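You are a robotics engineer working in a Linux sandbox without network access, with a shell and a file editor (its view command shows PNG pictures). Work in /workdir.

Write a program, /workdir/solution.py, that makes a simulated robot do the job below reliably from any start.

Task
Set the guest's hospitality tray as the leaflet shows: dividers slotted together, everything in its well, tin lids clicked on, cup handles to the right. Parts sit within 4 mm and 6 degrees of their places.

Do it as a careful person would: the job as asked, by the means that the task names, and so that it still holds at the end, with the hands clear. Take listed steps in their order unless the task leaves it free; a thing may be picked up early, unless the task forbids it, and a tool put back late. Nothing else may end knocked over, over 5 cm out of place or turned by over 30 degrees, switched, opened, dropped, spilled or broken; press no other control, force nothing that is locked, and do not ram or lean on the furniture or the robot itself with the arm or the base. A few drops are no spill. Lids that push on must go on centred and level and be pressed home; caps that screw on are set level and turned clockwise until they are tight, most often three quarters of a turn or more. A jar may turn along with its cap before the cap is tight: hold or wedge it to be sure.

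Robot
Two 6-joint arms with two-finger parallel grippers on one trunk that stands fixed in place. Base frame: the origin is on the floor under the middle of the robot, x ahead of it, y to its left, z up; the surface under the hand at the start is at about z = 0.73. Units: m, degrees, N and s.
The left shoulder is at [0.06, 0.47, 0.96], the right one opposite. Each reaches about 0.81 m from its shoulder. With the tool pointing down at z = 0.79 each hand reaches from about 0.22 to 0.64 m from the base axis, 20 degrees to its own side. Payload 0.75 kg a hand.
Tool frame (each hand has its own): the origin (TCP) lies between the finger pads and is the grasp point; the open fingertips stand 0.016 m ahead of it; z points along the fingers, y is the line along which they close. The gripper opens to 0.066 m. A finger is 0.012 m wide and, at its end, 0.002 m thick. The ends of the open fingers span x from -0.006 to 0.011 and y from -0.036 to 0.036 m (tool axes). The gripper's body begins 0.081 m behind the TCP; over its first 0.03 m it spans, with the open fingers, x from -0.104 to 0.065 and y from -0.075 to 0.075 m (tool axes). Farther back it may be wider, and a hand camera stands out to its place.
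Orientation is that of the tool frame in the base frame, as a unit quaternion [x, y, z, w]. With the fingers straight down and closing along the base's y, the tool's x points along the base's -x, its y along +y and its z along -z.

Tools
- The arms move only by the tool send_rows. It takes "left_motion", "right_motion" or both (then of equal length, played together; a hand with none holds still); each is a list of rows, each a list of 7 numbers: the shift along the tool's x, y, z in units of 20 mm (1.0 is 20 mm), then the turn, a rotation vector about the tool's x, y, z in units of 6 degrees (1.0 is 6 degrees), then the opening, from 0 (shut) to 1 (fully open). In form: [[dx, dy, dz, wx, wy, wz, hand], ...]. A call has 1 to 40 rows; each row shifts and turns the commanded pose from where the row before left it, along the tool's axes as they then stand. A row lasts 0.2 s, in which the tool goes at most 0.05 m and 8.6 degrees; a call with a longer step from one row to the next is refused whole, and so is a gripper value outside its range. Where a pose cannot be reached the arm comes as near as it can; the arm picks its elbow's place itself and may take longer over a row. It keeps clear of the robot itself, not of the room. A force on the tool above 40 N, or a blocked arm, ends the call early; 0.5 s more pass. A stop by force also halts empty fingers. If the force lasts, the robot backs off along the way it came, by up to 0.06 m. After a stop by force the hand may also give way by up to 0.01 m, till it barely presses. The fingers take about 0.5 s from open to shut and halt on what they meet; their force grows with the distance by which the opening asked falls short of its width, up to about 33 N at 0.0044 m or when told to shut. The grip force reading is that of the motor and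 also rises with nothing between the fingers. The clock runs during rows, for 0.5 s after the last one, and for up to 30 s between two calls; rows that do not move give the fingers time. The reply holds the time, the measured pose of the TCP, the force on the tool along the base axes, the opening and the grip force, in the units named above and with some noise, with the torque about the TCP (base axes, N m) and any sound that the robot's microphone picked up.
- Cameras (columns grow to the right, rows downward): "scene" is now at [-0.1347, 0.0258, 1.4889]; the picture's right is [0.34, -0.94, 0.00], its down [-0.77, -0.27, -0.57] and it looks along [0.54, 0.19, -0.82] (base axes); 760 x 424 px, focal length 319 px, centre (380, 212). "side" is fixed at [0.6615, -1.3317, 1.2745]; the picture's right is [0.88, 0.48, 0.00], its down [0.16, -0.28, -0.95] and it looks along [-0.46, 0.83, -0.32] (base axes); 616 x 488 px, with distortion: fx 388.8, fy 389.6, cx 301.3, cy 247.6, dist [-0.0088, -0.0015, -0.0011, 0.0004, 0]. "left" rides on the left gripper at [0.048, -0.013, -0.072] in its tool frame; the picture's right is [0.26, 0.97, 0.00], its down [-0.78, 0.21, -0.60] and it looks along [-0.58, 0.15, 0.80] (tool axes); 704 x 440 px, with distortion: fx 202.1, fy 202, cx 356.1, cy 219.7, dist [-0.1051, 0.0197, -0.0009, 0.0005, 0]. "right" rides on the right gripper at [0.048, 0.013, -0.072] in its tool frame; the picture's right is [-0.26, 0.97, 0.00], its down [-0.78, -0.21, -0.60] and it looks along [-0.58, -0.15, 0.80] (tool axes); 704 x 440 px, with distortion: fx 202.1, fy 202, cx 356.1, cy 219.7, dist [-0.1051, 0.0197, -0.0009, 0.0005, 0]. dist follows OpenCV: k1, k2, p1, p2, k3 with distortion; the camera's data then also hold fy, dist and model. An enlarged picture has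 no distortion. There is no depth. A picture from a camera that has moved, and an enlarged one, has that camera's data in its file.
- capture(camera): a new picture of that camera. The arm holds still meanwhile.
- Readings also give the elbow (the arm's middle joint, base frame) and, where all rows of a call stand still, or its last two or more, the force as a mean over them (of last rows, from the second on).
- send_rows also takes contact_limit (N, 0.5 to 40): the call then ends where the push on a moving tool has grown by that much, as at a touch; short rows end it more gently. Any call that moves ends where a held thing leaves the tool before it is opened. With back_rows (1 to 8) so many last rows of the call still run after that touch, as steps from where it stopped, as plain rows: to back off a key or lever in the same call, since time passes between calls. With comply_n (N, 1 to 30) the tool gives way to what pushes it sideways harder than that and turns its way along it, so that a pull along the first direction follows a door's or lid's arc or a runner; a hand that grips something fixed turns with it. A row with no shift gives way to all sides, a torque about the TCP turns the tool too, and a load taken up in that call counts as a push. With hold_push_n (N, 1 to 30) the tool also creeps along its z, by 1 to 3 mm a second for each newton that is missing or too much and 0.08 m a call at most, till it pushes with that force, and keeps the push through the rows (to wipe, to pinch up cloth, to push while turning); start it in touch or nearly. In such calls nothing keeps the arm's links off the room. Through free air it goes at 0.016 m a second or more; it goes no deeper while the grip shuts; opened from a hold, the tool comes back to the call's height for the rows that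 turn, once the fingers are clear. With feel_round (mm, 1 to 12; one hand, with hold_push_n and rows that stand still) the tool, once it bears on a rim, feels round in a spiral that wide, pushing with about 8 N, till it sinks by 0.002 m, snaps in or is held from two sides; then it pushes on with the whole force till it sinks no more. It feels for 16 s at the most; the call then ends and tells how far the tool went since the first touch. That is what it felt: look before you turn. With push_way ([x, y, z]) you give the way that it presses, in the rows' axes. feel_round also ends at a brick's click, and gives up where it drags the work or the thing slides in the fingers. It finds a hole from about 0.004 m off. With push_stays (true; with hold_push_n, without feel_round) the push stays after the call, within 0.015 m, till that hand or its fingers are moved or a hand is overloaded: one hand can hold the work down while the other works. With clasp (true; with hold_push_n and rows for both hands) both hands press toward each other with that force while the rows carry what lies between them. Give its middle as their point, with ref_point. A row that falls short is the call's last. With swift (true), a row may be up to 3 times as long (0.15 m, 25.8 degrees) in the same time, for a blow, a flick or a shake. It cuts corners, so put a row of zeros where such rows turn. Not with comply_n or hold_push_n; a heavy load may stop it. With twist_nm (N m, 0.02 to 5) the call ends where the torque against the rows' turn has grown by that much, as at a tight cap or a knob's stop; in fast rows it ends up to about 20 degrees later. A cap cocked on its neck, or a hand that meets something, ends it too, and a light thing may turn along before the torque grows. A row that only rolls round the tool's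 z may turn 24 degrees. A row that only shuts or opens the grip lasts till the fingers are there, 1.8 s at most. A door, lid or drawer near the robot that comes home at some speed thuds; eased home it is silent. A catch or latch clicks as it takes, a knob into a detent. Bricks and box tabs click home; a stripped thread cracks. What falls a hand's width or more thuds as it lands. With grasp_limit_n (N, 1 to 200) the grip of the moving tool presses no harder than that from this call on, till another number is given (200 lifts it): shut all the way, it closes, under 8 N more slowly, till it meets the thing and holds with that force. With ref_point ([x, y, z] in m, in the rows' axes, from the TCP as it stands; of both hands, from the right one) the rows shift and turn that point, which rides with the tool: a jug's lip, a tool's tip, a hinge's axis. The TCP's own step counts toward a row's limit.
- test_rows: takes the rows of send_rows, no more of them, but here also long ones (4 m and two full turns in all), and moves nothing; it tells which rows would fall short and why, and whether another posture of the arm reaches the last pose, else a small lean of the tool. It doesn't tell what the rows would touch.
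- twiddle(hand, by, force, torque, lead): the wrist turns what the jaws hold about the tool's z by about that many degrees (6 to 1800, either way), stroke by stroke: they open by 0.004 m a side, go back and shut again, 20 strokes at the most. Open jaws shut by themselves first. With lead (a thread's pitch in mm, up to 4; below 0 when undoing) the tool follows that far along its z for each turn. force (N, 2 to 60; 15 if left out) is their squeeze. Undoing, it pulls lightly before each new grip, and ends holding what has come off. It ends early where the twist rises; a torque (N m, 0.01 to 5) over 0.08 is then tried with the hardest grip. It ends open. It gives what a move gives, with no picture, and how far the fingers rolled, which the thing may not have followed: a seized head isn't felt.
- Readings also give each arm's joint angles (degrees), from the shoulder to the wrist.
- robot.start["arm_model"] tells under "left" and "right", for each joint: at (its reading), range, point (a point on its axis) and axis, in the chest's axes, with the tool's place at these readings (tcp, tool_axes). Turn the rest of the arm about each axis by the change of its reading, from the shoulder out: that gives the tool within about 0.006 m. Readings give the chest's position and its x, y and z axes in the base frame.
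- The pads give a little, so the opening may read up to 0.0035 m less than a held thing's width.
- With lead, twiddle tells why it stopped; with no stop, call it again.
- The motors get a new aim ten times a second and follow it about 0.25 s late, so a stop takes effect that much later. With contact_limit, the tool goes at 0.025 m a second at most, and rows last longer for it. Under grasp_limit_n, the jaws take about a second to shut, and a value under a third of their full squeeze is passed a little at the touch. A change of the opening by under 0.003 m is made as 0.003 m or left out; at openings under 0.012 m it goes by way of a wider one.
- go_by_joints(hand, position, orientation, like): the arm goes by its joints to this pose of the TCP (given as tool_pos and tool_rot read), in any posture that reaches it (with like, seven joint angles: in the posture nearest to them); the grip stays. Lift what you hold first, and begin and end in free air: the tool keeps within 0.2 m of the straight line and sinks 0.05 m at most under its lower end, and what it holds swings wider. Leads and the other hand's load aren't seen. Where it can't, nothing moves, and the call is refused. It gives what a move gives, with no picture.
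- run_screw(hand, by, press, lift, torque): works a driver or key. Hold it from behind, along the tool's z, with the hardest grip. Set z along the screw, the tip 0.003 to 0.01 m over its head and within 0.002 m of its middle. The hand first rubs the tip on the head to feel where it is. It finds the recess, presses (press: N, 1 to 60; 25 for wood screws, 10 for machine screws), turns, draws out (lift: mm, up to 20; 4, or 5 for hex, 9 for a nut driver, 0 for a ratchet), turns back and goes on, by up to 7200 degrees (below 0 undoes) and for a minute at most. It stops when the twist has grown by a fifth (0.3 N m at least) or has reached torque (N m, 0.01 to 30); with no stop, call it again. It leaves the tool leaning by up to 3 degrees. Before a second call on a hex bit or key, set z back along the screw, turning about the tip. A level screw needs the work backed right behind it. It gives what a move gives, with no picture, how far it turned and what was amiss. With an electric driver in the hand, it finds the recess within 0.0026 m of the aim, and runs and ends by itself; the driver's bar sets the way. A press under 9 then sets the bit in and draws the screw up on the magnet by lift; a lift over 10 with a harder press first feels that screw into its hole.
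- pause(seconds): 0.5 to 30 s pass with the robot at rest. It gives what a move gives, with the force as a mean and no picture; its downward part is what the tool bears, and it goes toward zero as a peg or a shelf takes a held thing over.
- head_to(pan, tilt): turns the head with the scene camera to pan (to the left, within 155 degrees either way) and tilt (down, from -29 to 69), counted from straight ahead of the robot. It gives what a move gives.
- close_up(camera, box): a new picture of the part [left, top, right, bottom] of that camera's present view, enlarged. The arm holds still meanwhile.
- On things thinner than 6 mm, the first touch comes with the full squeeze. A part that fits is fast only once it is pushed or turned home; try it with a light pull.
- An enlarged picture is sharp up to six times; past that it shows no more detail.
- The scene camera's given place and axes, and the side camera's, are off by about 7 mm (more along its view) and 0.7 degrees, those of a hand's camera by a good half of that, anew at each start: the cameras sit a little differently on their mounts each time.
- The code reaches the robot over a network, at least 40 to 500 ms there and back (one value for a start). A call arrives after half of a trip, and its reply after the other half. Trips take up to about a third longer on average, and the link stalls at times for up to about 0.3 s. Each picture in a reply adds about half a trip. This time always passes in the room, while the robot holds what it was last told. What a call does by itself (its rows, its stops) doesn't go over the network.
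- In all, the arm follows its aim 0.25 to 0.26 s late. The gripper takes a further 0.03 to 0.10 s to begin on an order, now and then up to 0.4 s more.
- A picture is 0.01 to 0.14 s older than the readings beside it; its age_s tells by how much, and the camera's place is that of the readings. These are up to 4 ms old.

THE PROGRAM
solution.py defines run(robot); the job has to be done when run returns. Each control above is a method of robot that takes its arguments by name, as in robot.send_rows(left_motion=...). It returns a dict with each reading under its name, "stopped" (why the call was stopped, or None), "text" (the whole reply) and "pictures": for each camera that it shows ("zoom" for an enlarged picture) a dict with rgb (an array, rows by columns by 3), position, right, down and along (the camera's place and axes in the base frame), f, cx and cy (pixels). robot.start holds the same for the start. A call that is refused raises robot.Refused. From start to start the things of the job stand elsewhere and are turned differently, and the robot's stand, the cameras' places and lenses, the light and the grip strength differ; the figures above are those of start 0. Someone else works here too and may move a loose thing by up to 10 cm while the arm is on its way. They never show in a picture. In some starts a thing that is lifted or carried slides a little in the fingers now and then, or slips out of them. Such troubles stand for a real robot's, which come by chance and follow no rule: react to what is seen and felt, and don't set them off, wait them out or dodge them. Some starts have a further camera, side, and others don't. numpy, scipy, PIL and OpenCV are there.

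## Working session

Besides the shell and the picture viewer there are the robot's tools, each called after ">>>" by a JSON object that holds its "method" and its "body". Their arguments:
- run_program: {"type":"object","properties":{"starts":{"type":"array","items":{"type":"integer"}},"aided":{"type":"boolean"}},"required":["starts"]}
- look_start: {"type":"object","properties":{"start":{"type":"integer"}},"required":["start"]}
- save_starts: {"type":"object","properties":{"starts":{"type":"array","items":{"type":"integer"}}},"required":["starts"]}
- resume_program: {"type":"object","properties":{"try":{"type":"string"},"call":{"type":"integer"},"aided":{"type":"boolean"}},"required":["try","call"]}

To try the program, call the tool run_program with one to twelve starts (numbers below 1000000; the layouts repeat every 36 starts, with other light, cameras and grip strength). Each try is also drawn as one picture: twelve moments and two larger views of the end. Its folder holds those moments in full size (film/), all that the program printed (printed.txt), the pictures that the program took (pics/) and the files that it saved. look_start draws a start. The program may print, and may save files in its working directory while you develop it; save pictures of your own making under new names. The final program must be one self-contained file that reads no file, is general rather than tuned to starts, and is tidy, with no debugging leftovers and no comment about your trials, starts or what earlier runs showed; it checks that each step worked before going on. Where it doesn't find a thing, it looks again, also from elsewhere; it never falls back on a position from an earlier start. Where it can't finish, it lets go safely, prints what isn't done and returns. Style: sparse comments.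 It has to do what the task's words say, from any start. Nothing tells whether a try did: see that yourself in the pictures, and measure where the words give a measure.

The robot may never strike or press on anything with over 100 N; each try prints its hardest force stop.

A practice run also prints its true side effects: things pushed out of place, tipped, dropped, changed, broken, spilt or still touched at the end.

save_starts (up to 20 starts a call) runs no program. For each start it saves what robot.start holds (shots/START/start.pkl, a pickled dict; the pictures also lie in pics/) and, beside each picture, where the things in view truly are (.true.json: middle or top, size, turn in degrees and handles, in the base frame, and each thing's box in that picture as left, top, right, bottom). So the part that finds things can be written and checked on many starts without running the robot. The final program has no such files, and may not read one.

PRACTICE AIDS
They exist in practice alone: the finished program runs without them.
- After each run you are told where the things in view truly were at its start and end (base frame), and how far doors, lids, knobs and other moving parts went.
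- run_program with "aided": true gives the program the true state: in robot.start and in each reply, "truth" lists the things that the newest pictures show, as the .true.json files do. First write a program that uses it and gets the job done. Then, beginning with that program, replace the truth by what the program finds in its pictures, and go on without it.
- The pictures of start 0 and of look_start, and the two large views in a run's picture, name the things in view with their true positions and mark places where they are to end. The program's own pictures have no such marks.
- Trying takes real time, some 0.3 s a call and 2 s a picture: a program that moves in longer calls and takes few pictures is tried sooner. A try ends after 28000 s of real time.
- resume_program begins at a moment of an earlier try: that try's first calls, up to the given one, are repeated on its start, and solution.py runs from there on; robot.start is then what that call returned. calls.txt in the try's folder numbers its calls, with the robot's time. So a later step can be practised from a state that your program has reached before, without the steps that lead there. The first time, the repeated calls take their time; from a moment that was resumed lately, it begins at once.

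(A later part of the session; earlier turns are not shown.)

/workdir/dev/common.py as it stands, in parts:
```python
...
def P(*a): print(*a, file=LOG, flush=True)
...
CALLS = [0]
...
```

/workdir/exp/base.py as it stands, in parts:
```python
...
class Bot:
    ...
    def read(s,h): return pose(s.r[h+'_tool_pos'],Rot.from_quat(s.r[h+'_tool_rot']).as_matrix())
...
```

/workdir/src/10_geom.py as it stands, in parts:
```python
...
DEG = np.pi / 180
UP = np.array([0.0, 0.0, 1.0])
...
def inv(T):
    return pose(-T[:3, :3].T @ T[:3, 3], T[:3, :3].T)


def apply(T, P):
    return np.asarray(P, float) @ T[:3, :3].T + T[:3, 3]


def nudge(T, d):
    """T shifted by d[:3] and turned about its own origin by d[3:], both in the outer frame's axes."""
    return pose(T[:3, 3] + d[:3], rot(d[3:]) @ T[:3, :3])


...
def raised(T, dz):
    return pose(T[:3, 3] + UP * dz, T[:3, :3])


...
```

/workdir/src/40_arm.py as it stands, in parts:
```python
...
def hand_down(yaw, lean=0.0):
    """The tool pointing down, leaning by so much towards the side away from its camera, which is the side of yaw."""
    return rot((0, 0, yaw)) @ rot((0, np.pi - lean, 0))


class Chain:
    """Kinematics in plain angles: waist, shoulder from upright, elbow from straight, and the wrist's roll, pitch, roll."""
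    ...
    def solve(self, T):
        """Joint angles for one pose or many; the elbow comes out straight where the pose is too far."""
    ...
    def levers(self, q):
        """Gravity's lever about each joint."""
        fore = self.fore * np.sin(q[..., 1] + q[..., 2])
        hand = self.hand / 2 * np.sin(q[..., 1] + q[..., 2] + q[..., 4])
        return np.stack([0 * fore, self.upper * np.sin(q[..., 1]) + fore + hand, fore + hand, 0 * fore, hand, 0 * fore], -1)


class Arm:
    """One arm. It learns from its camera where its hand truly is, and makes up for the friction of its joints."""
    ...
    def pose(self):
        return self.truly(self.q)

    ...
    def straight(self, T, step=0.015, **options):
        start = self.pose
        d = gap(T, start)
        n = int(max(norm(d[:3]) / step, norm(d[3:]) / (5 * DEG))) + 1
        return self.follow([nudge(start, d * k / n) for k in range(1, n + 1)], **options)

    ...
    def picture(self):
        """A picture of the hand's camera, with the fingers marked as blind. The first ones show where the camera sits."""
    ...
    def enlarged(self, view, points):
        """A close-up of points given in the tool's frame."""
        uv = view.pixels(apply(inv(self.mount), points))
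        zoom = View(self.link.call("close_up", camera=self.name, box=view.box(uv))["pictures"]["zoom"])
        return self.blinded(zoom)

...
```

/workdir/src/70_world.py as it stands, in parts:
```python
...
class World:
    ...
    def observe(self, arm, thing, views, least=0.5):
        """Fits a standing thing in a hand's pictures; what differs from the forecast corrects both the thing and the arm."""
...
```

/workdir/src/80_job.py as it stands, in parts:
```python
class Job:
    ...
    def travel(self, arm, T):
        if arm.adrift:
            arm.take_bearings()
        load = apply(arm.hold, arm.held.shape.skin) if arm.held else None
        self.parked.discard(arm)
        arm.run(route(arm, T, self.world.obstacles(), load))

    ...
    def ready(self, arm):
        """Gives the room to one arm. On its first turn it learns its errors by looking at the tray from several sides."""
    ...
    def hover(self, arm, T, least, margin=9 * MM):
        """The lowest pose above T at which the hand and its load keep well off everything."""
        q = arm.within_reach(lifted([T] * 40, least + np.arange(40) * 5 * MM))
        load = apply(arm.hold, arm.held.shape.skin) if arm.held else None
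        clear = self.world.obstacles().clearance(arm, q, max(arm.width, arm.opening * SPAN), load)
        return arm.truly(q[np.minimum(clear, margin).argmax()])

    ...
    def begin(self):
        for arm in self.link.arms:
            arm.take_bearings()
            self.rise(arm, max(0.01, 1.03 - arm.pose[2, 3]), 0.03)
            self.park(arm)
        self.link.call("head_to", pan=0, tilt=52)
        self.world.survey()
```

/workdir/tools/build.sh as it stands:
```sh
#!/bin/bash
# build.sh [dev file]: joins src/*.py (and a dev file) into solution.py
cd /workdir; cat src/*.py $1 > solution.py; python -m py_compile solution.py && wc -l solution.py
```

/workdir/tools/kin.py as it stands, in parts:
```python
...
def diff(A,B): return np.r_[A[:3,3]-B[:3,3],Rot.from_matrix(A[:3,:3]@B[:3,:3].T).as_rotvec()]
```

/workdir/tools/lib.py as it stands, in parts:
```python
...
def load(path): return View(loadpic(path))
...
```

View /workdir/view/a.png

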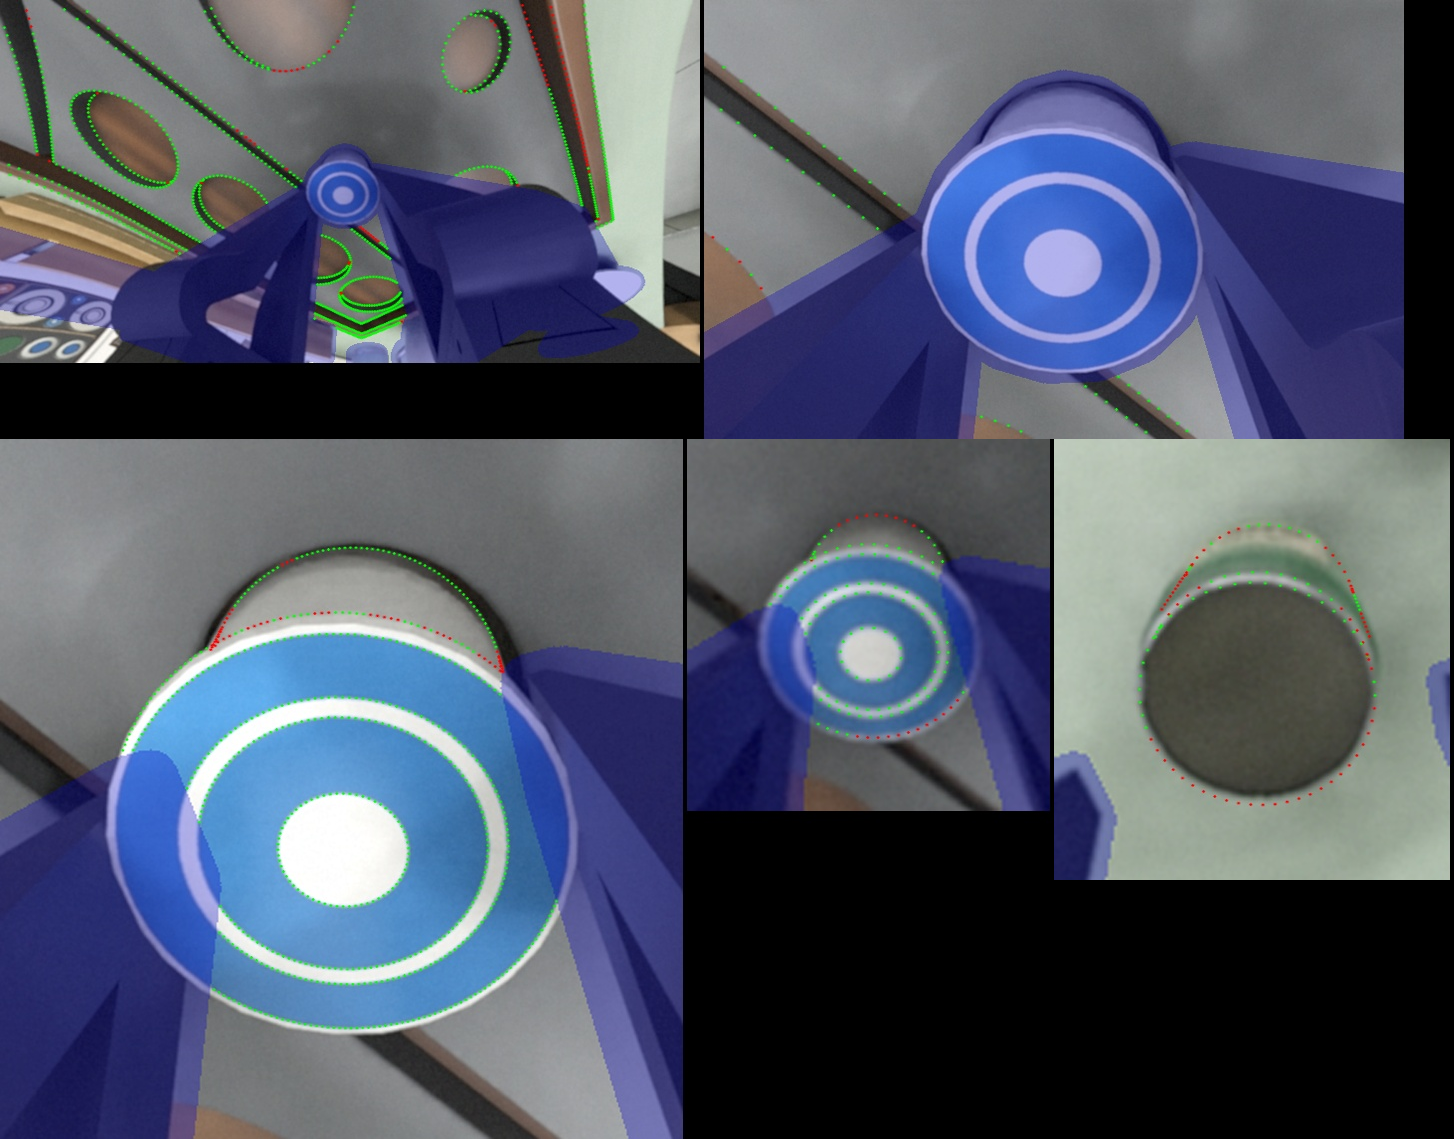

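```bash
cd /workdir; cat >> dev/common.py <<'E'
RUNS = []
_run = Arm.run
def run_(arm, path, learn=True, **o):
    q0 = arm.q.copy(); trim = arm.trim.copy()
    try:
        return _run(arm, path, learn, **o)
    finally:
        RUNS.append(dict(c=CALLS[0], arm=arm.name, q0=q0, path=np.array(path), q=arm.q.copy(), aim=arm.chain.solve(arm.aim), learn=learn, trim=trim, held=arm.held and arm.held.kind.name, F=arm.force))
        pickle.dump(RUNS, open('runs.pkl', 'wb'))
Arm.run = run_
E
cat > dev/views.py <<'E'
def run(robot):
    job = Job(robot); out = []
    try:
        job.begin(); w = job.world
        for name in ('mild capsule', 'milk', 'green tin', 'red tin', 'red lid', 'short divider', 'long divider', 'sugar bowl', 'sugar lid', 'saucer', 'cup', 'bottle'):
            t = min((t for t in w.things if t.kind.name == name), key=lambda t: t.T[0, 3])
            arm = job.link.arms[0 if t.T[1, 3] > 0.1 else 1]
            job.ready(arm)
            d = t.T[:3, 3] - arm.chain.base; way = np.arctan2(d[1], d[0])
            for turn, back, lean in ((0, 0.0, 0), (70, 0.03, 25), (-70, 0.02, 10), (150, 0.0, 0)):
                yaw = way + turn * DEG
                T = pose(t.T[:3, 3] - back * np.array([np.cos(yaw), np.sin(yaw), 0]) + UP * (t.shape.height + 0.02), hand_down(yaw, lean * DEG))
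                try:
                    job.travel(arm, job.hover(arm, T, 0))
                except Trouble as e:
                    P(e); continue
                v = arm.picture(); z = arm.enlarged(v, apply(inv(arm.pose) @ t.T, t.shape.skin))
                w.observe(arm, t, [z, v], 0.3)
                z.grad = None; z.maps = {}
                out.append(dict(name=name, view=z.__dict__, C=arm.pose @ arm.mount, T=t.T, others=[(o.kind.name, o.T) for o in w.things if o is not t]))
                for k in range(2):
                    arm.straight(raised(arm.pose, 0.008)); arm.straight(nudge(arm.pose, np.r_[np.random.randn(2) * 0.001, -0.008, 0, 0, 0]), 0.004)
    except Exception:
        P(traceback.format_exc())
    pickle.dump(out, open('views.pkl', 'wb'))
E
cat dev/common.py dev/views.py > /tmp/dev.py; tools/build.sh /tmp/dev.py
```

```text
1790 solution.py
```

>>> {"method": "run_program", "body": {"starts": [9,13]}}

```text
start 9: the program ran to its end; ended at 674 s after 364 calls; force stops 0; side effects: none; picture: runs/013_start9/film.png
truly, at the start (base frame, m): hospitality tray middle [0.352, -0.043, 0.743], turned -91.0 degrees; long divider middle [0.523, -0.04, 0.751], turned -85.0 degrees; short divider middle [0.363, -0.257, 0.751], turned 0.0 degrees; strong coffee capsule middle [0.323, -0.324, 0.744], turned 48.0 degrees; strong coffee capsule middle [0.315, -0.427, 0.744], turned 104.0 degrees; mild coffee capsule middle [0.698, -0.316, 0.744], turned 174.0 degrees; mild coffee capsule middle [0.58, -0.278, 0.744], turned 13.0 degrees; milk portion middle [0.606, -0.439, 0.743], turned 122.0 degrees; milk portion middle [0.654, -0.247, 0.743], turned 121.0 degrees; green tea tin middle [0.52, -0.392, 0.76], turned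 -86.0 degrees; breakfast tea tin middle [0.486, -0.318, 0.76], turned -79.0 degrees; sugar bowl middle [0.646, 0.352, 0.753], turned -106.0 degrees; sugar bowl lid middle [0.528, 0.444, 0.744], turned -52.0 degrees; saucer middle [0.284, 0.263, 0.74], turned -83.0 degrees; coffee cup middle [0.43, 0.196, 0.758], turned -2.0 degrees; saucer middle [0.293, 0.412, 0.74], turned 64.0 degrees
truly, at the end (base frame, m): hospitality tray middle [0.352, -0.043, 0.743], turned -91.0 degrees; long divider middle [0.523, -0.04, 0.751], turned -85.0 degrees; short divider middle [0.363, -0.257, 0.751], turned 0.0 degrees; strong coffee capsule middle [0.323, -0.324, 0.744], turned 48.0 degrees; strong coffee capsule middle [0.315, -0.427, 0.744], turned 104.0 degrees; mild coffee capsule middle [0.698, -0.316, 0.744], turned 174.0 degrees; mild coffee capsule middle [0.58, -0.278, 0.744], turned 13.0 degrees; milk portion middle [0.606, -0.439, 0.743], turned 122.0 degrees; milk portion middle [0.654, -0.247, 0.743], turned 121.0 degrees; green tea tin middle [0.52, -0.392, 0.76], turned -86.0 degrees; breakfast tea tin middle [0.486, -0.318, 0.76], turned -79.0 degrees; sugar bowl middle [0.646, 0.352, 0.753], turned -106.0 degrees; sugar bowl lid middle [0.528, 0.444, 0.744], turned -52.0 degrees; saucer middle [0.284, 0.263, 0.74], turned -83.0 degrees; coffee cup middle [0.43, 0.196, 0.758], turned -2.0 degrees; saucer middle [0.293, 0.412, 0.74], turned 64.0 degrees

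start 13: the program ran to its end; ended at 532 s after 363 calls; force stops 0; side effects: none; picture: runs/013_start13/film.png
truly, at the start (base frame, m): hospitality tray middle [0.361, 0.018, 0.743], turned -91.0 degrees; long divider middle [0.535, 0.005, 0.751], turned -79.0 degrees; short divider middle [0.363, -0.207, 0.751], turned 0.0 degrees; strong coffee capsule middle [0.33, -0.3, 0.744], turned -81.0 degrees; strong coffee capsule middle [0.29, -0.396, 0.744], turned 69.0 degrees; mild coffee capsule middle [0.376, -0.426, 0.744], turned -150.0 degrees; mild coffee capsule middle [0.273, -0.262, 0.744], turned -146.0 degrees; milk portion middle [0.4, -0.355, 0.743], turned -119.0 degrees; milk portion middle [0.622, -0.273, 0.743], turned 15.0 degrees; green tea tin middle [0.466, -0.357, 0.76], turned -105.0 degrees; breakfast tea tin middle [0.478, -0.252, 0.76], turned -91.0 degrees; sugar bowl middle [0.532, 0.451, 0.753], turned -135.0 degrees; sugar bowl lid middle [0.411, 0.497, 0.744], turned -172.0 degrees; saucer middle [0.294, 0.288, 0.74], turned -75.0 degrees; coffee cup middle [0.431, 0.265, 0.758], turned 4.0 degrees; saucer middle [0.248, 0.476, 0.74], turned 117.0 degrees
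truly, at the end (base frame, m): hospitality tray middle [0.361, 0.018, 0.743], turned -91.0 degrees; long divider middle [0.535, 0.005, 0.751], turned -79.0 degrees; short divider middle [0.363, -0.207, 0.751], turned 0.0 degrees; strong coffee capsule middle [0.33, -0.3, 0.744], turned -81.0 degrees; strong coffee capsule middle [0.29, -0.396, 0.744], turned 69.0 degrees; mild coffee capsule middle [0.376, -0.426, 0.744], turned -150.0 degrees; mild coffee capsule middle [0.273, -0.262, 0.744], turned -146.0 degrees; milk portion middle [0.4, -0.355, 0.743], turned -119.0 degrees; milk portion middle [0.622, -0.273, 0.743], turned 15.0 degrees; green tea tin middle [0.526, -0.425, 0.76], turned -106.0 degrees; breakfast tea tin middle [0.478, -0.252, 0.76], turned -91.0 degrees; sugar bowl middle [0.532, 0.451, 0.753], turned -135.0 degrees; sugar bowl lid middle [0.411, 0.497, 0.744], turned -172.0 degrees; saucer middle [0.294, 0.288, 0.74], turned -75.0 degrees; coffee cup middle [0.431, 0.265, 0.758], turned 4.0 degrees; saucer middle [0.248, 0.476, 0.74], turned 117.0 degrees
```

```bash
cd /workdir; grep -v "^   travel\|straight" runs/013_start9/out.txt runs/013_start13/out.txt | cut -c1-150 | head; cat > exp/leads.py <<'E'
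exec(open('tools/lib.py').read())
for d in sys.argv[1:]:
    R=pickle.load(open(f'runs/{d}/runs.pkl','rb'))
    st=pickle.load(open('shots/9/start.pkl','rb'))
    for name in('left','right'):
        ch=Chain(st['arm_model'][name],np.array(st['chest position']))
        rs=[r for r in R if r['arm']==name]
        print(d,name,len(rs))
        for j in range(6):
            out=''
            for sg in(-1,1):
                L=[];X=[];big=[]
                for r in rs:
                    P=np.vstack([r['q0'],r['path']]); dq=np.diff(P,axis=0)[:,j]; k=min(3,len(dq))
                    if sg*dq[-k:].sum()>0.25*DEG and (sg*dq[-k:]>0).all():
                        L.append((r['aim'][j]-r['q'][j])/DEG); X.append(ch.levers(r['q'])[[1,2,4]]); big.append(len(dq)>6)
                L=np.array(L);X=np.array(X);big=np.array(big)
                if len(L)>5:
                    A=np.c_[np.ones(len(L)),X[:,{2:1,4:2}.get(j,0)]]; c=np.linalg.lstsq(A,L,rcond=None)[0]
                    out+='  %+d n%3d mean %5.2f sd %.2f (travel %5.2f) fit %5.2f %5.2f*lever res %.2f dsd %.2f |'%(sg,len(L),L.mean(),L.std(),L[big].mean() if big.any() else 0,*c,(L-A@c).std(),np.diff(L).std()/1.41)
            print('  j',j,out)
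E
python exp/leads.py 013_start9 013_start13
```

```text
013_start9 left 105
  j 0   -1 n  7 mean -0.27 sd 0.10 (travel -0.27) fit -0.58  0.68*lever res 0.08 dsd 0.11 |  +1 n  6 mean -0.05 sd 0.23 (travel  0.04) fit  0.49 -1.19*lever res 0.20 dsd 0.13 |
  j 1   -1 n 41 mean -2.58 sd 0.53 (travel -2.30) fit -0.30 -5.09*lever res 0.15 dsd 0.31 |  +1 n 41 mean -0.10 sd 0.23 (travel -0.20) fit  0.74 -1.88*lever res 0.15 dsd 0.15 |
  j 2   -1 n 32 mean -0.86 sd 0.47 (travel -0.88) fit -0.05 -2.89*lever res 0.46 dsd 0.50 |  +1 n 27 mean -0.00 sd 0.43 (travel  0.11) fit  0.42 -1.59*lever res 0.42 dsd 0.43 |
  j 3   -1 n 10 mean  0.00 sd 0.21 (travel -0.10) fit -0.14  0.37*lever res 0.21 dsd 0.20 |  +1 n 13 mean  0.30 sd 0.23 (travel  0.27) fit  0.28  0.05*lever res 0.23 dsd 0.21 |
  j 4   -1 n 48 mean -0.25 sd 0.29 (travel -0.26) fit -0.30 23.54*lever res 0.28 dsd 0.26 |  +1 n 46 mean  0.19 sd 0.33 (travel  0.31) fit  0.22 -15.09*lever res 0.32 dsd 0.28 |
  j 5   -1 n 22 mean -0.31 sd 0.22 (travel -0.40) fit -0.74  1.00*lever res 0.19 dsd 0.18 |  +1 n 20 mean  0.07 sd 0.25 (travel  0.34) fit -0.50  1.32*lever res 0.21 dsd 0.22 |
013_start9 right 146
  j 0 
  j 1   -1 n 60 mean -2.89 sd 0.49 (travel -2.21) fit -0.46 -5.12*lever res 0.23 dsd 0.28 |  +1 n 60 mean -0.24 sd 0.26 (travel -0.17) fit  0.53 -1.64*lever res 0.22 dsd 0.16 |
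  j 2   -1 n 24 mean -0.34 sd 0.60 (travel -1.04) fit -3.92 13.16*lever res 0.51 dsd 0.49 |  +1 n 31 mean  0.22 sd 0.34 (travel  0.30) fit  0.37 -0.61*lever res 0.34 dsd 0.19 |
  j 3   -1 n 13 mean -0.02 sd 0.34 (travel -0.34) fit  0.63 -1.65*lever res 0.34 dsd 0.34 |  +1 n 15 mean  0.37 sd 0.31 (travel  0.32) fit -0.56  2.26*lever res 0.29 dsd 0.28 |
  j 4   -1 n 62 mean -0.38 sd 0.28 (travel -0.35) fit -0.40 -7.42*lever res 0.28 dsd 0.22 |  +1 n 59 mean  0.05 sd 0.29 (travel  0.34) fit  0.00 -12.91*lever res 0.29 dsd 0.18 |
  j 5   -1 n 22 mean -0.36 sd 0.34 (travel -0.55) fit  0.32 -1.61*lever res 0.32 dsd 0.22 |  +1 n 25 mean  0.05 sd 0.40 (travel  0.27) fit -0.07  0.28*lever res 0.40 dsd 0.35 |
013_start13 left 105
  j 0   -1 n 10 mean -1.23 sd 3.65 (travel -1.82) fit  6.38 -21.98*lever res 2.83 dsd 2.72 |  +1 n  7 mean  0.38 sd 0.26 (travel  0.33) fit  0.81 -1.22*lever res 0.20 dsd 0.22 |
  j 1   -1 n 42 mean -1.29 sd 3.35 (travel -7.01) fit  3.77 -13.52*lever res 2.92 dsd 2.46 |  +1 n 47 mean  1.48 sd 2.15 (travel  2.84) fit  4.01 -6.99*lever res 2.01 dsd 1.24 |
  j 2   -1 n 29 mean  0.23 sd 2.65 (travel -0.53) fit -0.02  1.04*lever res 2.65 dsd 2.05 |  +1 n 34 mean  3.10 sd 10.15 (travel  8.89) fit -5.29 34.81*lever res 10.03 dsd 9.22 |
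  j 3   -1 n 16 mean  0.07 sd 0.97 (travel -0.68) fit  0.18 -0.35*lever res 0.97 dsd 0.94 |  +1 n 18 mean  2.06 sd 6.00 (travel  6.26) fit -7.07 27.76*lever res 5.25 dsd 4.49 |
  j 4   -1 n 51 mean -3.48 sd 6.84 (travel -7.45) fit -3.19 117.51*lever res 6.81 dsd 5.86 |  +1 n 43 mean -1.49 sd 3.08 (travel  0.28) fit -1.20 142.89*lever res 2.98 dsd 1.49 |
  j 5   -1 n 24 mean -3.96 sd 17.06 (travel -13.12) fit 17.62 -63.29*lever res 15.68 dsd 12.38 |  +1 n 23 mean  0.14 sd 1.30 (travel  0.85) fit  0.48 -1.00*lever res 1.29 dsd 1.15 |
013_start13 right 146
  j 0   -1 n 11 mean -0.37 sd 0.14 (travel -0.39) fit -0.74  0.95*lever res 0.11 dsd 0.16 |
  j 1   -1 n 64 mean -2.28 sd 0.92 (travel -1.74) fit  0.89 -7.60*lever res 0.54 dsd 0.47 |  +1 n 60 mean -0.07 sd 0.27 (travel -0.00) fit  0.93 -2.51*lever res 0.19 dsd 0.15 |
  j 2   -1 n 31 mean -0.03 sd 1.57 (travel  0.03) fit -3.32 12.79*lever res 1.45 dsd 1.44 |  +1 n 38 mean  0.52 sd 1.44 (travel  0.07) fit -2.43 12.86*lever res 1.31 dsd 1.38 |
  j 3   -1 n 21 mean -0.03 sd 0.23 (travel -0.28) fit  0.46 -1.33*lever res 0.22 dsd 0.23 |  +1 n 25 mean  0.23 sd 0.24 (travel  0.38) fit  0.21  0.04*lever res 0.24 dsd 0.21 |
  j 4   -1 n 65 mean -0.47 sd 0.63 (travel -0.31) fit -0.54 -34.71*lever res 0.62 dsd 0.62 |  +1 n 60 mean -0.04 sd 0.67 (travel -0.14) fit -0.08 -17.91*lever res 0.66 dsd 0.48 |
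  j 5   -1 n 32 mean -0.44 sd 0.28 (travel -0.62) fit -0.67  0.58*lever res 0.28 dsd 0.24 |  +1 n 31 mean -0.05 sd 0.27 (travel  0.27) fit -0.35  0.76*lever res 0.26 dsd 0.27 |
```

```bash
cd /workdir; cat > /tmp/a.py <<'E'
exec(open('tools/lib.py').read())
np.set_printoptions(precision=2)
R=pickle.load(open(f'runs/{sys.argv[1]}/runs.pkl','rb'))
for r in R[int(sys.argv[2]):int(sys.argv[3])]:
    P=np.vstack([r['q0'],r['path']])
    print(r['c'],r['arm'][0],len(r['path']),'q',(r['q']/DEG).round(),'last',np.diff(P,axis=0)[-1]/DEG,'lead',(r['aim']-r['q'])/DEG)
E
python /tmp/a.py 013_start13 0 260 | awk '{n=0; for(i=NF-5;i<=NF;i++){v=$i; gsub(/[][]/,"",v); if(v+0>4.5||v+0<-4.5) n=1}; if(n) print}' | head -14; python /tmp/a.py 013_start9 20 34
```

```text
194 r 1 q [46. 83.  5. -3. 92.  1.] last [ 0.   -0.39 -0.74  0.    1.13 -0.  ] lead [-0.04 -5.22  6.64  0.04 -3.81  0.15]
195 r 3 q [46. 84.  2. -3. 93.  0.] last [-0.05 -0.46  1.44  0.   -0.98 -0.05] lead [-0.05 -6.54  8.77 -0.1  -5.04  0.09]
301 l 36 q [   3.    4.  142.   -2.   33. -147.] last [-0.01  4.74  0.56 -0.14 -5.3   0.14] lead [  0.39   9.75   1.53  -0.49 -11.03   0.92]
304 l 1 q [   3.   -5.  139.   -2.   45. -147.] last [ 0.   -2.01 -0.48  0.04  2.5  -0.04] lead [ 0.41  6.2   1.73 -0.07 -9.5   0.95]
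305 l 3 q [   2.   -8.  138.   -2.   51. -148.] last [-0.24  0.55  0.25 -0.01 -0.8  -0.22] lead [ -0.1    6.44   2.51   0.06 -10.02   0.22]
306 l 1 q [   1.  -13.  134.   -2.   61. -149.] last [ 0.   -1.4  -0.85  0.03  2.25 -0.04] lead [ 0.77  3.55  3.06 -0.07 -8.19  1.45]
307 l 3 q [   2.  -15.  132.   -3.   66. -148.] last [ 0.14  0.28  0.4  -0.   -0.67  0.15] lead [ 0.57  3.73  3.91  0.06 -8.89  0.77]
308 l 24 q [-16.  27. 104.  -2.  49.   1.] last [-0.74  1.89 -1.12  0.04 -0.9   6.2 ] lead [-0.06  4.61  0.54  0.19 -5.96  0.52]
311 l 1 q [-16.  24. 102.  -2.  55.   2.] last [ 0.   -1.01 -0.4   0.    1.41 -0.  ] lead [-0.07  1.63  1.78  0.23 -5.77  0.13]
312 l 3 q [-16.  24. 101.  -2.  59.   2.] last [ 0.03  0.35  0.11 -0.   -0.45  0.03] lead [-0.02  2.41  1.96  0.2  -6.47  0.23]
313 l 1 q [-16.  21.  99.  -3.  65.   2.] last [ 0.   -0.87 -0.57  0.01  1.43 -0.02] lead [ 0.17  1.34  2.15  0.06 -5.82  0.45]
314 l 3 q [-16.  21.  98.  -3.  68.   2.] last [-0.01  0.32  0.14 -0.01 -0.46 -0.01] lead [ 0.01  2.19  2.47 -0.   -6.54  0.37]
315 l 12 q [ -34.   27.  111.   31.   47. -110.] last [ -1.8    0.95   1.22   3.69  -2.39 -11.36] lead [-0.26  5.49  1.13  4.66 -5.3  -5.9 ]
318 l 1 q [ -34.   22.  110.   27.   52. -104.] last [ 0.01 -1.18 -0.29 -0.72  1.24  1.07] lead [ 0.13  2.72  1.1   2.79 -5.09 -3.68]
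40 r 1 q [ 26.  63.  51. -11.  67.  78.] last [ 0.   -0.78 -0.11  0.07  0.88 -0.17] lead [-0.04 -2.99 -0.88  0.12  0.36 -0.43]
41 r 3 q [ 25.  63.  51. -11.  66.  78.] last [-0.03  0.19  0.17 -0.03 -0.37  0.04] lead [-0.21 -0.15 -0.29 -0.1  -0.1   0.09]
42 r 38 q [  20.   66.   44.   -1.   72. -152.] last [-0.    0.93  0.21 -0.   -1.14  0.  ] lead [-0.11 -0.18 -0.06  0.12 -0.16 -0.29]
45 r 1 q [  20.   66.   44.   -1.   72. -152.] last [ 0.   -0.73 -0.17  0.    0.9  -0.  ] lead [-0.03 -3.19 -0.74  0.12  0.22 -0.14]
46 r 3 q [  20.   66.   44.   -1.   72. -151.] last [ 0.03  0.25  0.04 -0.   -0.29  0.04] lead [ 0.02 -0.22 -0.03  0.04 -0.25 -0.13]
47 r 1 q [  21.   65.   44.   -2.   72. -151.] last [ 0.   -0.74 -0.16  0.    0.89 -0.01] lead [-0.07 -2.83 -0.99  0.14  0.34 -0.28]
48 r 3 q [  21.   66.   44.   -2.   72. -151.] last [-0.04  0.25  0.04 -0.   -0.29 -0.03] lead [-0.29 -0.27  0.04  0.07 -0.33 -0.41]
49 r 30 q [ 4. 66. 46. -1. 71. -2.] last [-0.    1.17  0.23 -0.   -1.4   0.  ] lead [-0.25  0.12 -0.5   0.22  0.02 -0.05]
52 r 1 q [ 4. 65. 46. -1. 72. -2.] last [ 0.   -0.75 -0.14  0.    0.89 -0.01] lead [-0.05 -2.95 -1.03  0.05  0.27 -0.16]
53 r 3 q [ 4. 66. 46. -1. 71. -2.] last [ 0.02  0.22  0.11 -0.   -0.33  0.02] lead [ 0.02 -0.15 -0.11  0.03 -0.15 -0.05]
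54 r 1 q [ 4. 65. 46. -1. 72. -2.] last [ 0.   -0.76 -0.12  0.    0.88 -0.01] lead [-0.04 -3.22 -0.66  0.01  0.12 -0.15]
55 r 3 q [ 4. 66. 46. -1. 71. -2.] last [ 0.02  0.17  0.21 -0.   -0.38  0.03] lead [ 0.12 -0.24  0.12 -0.03 -0.21  0.04]
56 r 17 q [ -8.  61.  59.  27.  62. -98.] last [-0.    1.17  0.02  0.33 -1.05 -0.65] lead [-0.22  0.14 -0.34  0.54  0.12 -0.38]
59 r 1 q [ -8.  60.  59.  27.  63. -97.] last [ 0.   -0.86 -0.02 -0.24  0.78  0.48] lead [-0.03 -3.16 -0.42 -0.   -0.04 -0.05]
```

```bash
cd /workdir; cat runs/009_start4/out.txt | cut -c1-260
```

```text
zero dt 0.86 lag [ 0.09 -0.72  0.05  0.01 -0.29  0.22] sd [0.01 0.09 0.02 0.01 0.05 0.01] err sd [0.3  0.12 0.68 0.09 0.08 0.  ] step sd [0.09 0.07 0.08 0.04 0.04 0.  ]
tiny dt 0.86 lag [ 0.05 -0.97  0.03  0.01 -0.35  0.17] sd [0.01 0.04 0.02 0.01 0.02 0.03] err sd [0.1  0.07 0.39 0.05 0.04 0.  ] step sd [0.05 0.05 0.07 0.04 0.03 0.  ]
0.3mm dt 0.87 lag [ 0.02 -1.08 -0.09  0.01 -0.33  0.13] sd [0.01 0.03 0.03 0.02 0.04 0.  ] err sd [0.16 0.18 0.35 0.03 0.05 0.  ] step sd [0.1  0.1  0.32 0.03 0.03 0.  ]
2mm dt 0.87 lag [ 0.01 -1.26 -0.02  0.04 -0.36  0.12] sd [0.01 0.07 0.08 0.   0.14 0.  ] err sd [0.09 0.15 1.02 0.   0.   0.  ] step sd [0.06 0.06 2.02 0.   0.   0.  ]
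rows dt 0.86 lag [ 0.11 -0.19 -0.39  0.2   0.14  0.09] sd [0.08 0.15 0.15 0.11 0.19 0.15] err sd [0.74 0.6  1.12 0.18 0.19 0.13] step sd [0.76 0.55 1.33 0.2  0.29 0.16]
rows hold dt 1.46 lag [ 0.1  -0.25 -0.24  0.21  0.08  0.09] sd [0.08 0.1  0.14 0.06 0.19 0.12] err sd [0.75 0.56 0.89 0.16 0.14 0.12] step sd [0.93 0.55 1.1  0.13 0.16 0.18]
rows slow dt 2.06 lag [-0.01 -0.52  0.16 -0.16  0.07 -0.06] sd [0.1  0.13 0.19 0.1  0.13 0.2 ] err sd [0.6  1.02 0.7  0.07 0.1  0.18] step sd [0.52 0.67 0.92 0.09 0.12 0.2 ]
jump dt 0.86 lag [ 0.16 -0.23 -0.15  0.2   0.09  0.14] sd [0.04 0.09 0.11 0.08 0.13 0.16] err sd [0.36 0.3  0.67 0.13 0.12 0.15] step sd [0.54 0.43 0.99 0.19 0.15 0.21]
x ramp dt 0.86 lag [-0.11 -0.34 -0.93 -0.14  0.24 -0.07] sd [0.04 0.1  0.18 0.03 0.09 0.04] err sd [0.46 0.39 0.47 0.06 0.06 0.  ] step sd [0.42 0.33 0.56 0.06 0.06 0.  ]
down [-0.8  -1.9  -1.5  -0.34  0.46  0.  ] [ 0.11 -0.09 -0.13 -0.08 -0.31  0.19]
down [-0.4   0.3  -1.4  -0.34  0.34  0.  ] [-0.02 -0.48  0.58 -0.07 -0.63  0.02]
down [-1.3  -1.1  -1.4  -0.34  0.46  0.  ] [ 0.01 -0.12 -0.05 -0.08 -0.37  0.03]
down [-1.6  -1.2  -1.6  -0.34  0.46  0.  ] [ 0.   -0.09 -0.16 -0.1  -0.29  0.03]
jump [-0.6  -0.2  -1.8  -0.34  0.34  0.  ] [-0.02 -0.42  0.39 -0.04 -0.52  0.02]
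jump [-0.8   0.1  -1.5  -0.34  0.34  0.  ] [-0.05 -0.33  0.32 -0.05 -0.46  0.  ]
jump [-0.7  -0.3  -1.8  -0.34  0.34  0.  ] [-0.03 -0.35  0.29 -0.02 -0.46  0.01]
jump [-0.8  -0.6  -1.4  -0.34  0.46  0.  ] [-0.01 -0.3   0.26 -0.04 -0.52  0.02]
slow [-1.   -0.6  -4.5  -0.46  0.57  0.  ] [ 0.01 -0.57  0.14 -0.1  -0.26  0.03]
slow [ 0.1   0.2  -3.1  -0.34  0.34  0.  ] [-0.   -0.64  0.54 -0.02 -0.41  0.02]
slow [-1.2  -1.   -2.   -0.46  0.46  0.  ] [-0.01 -0.31  0.15 -0.02 -0.52  0.01]
slow [-0.6  -0.4  -4.   -0.23  0.34  0.  ] [ 0.02 -0.5   0.1  -0.09 -0.09  0.04]
```

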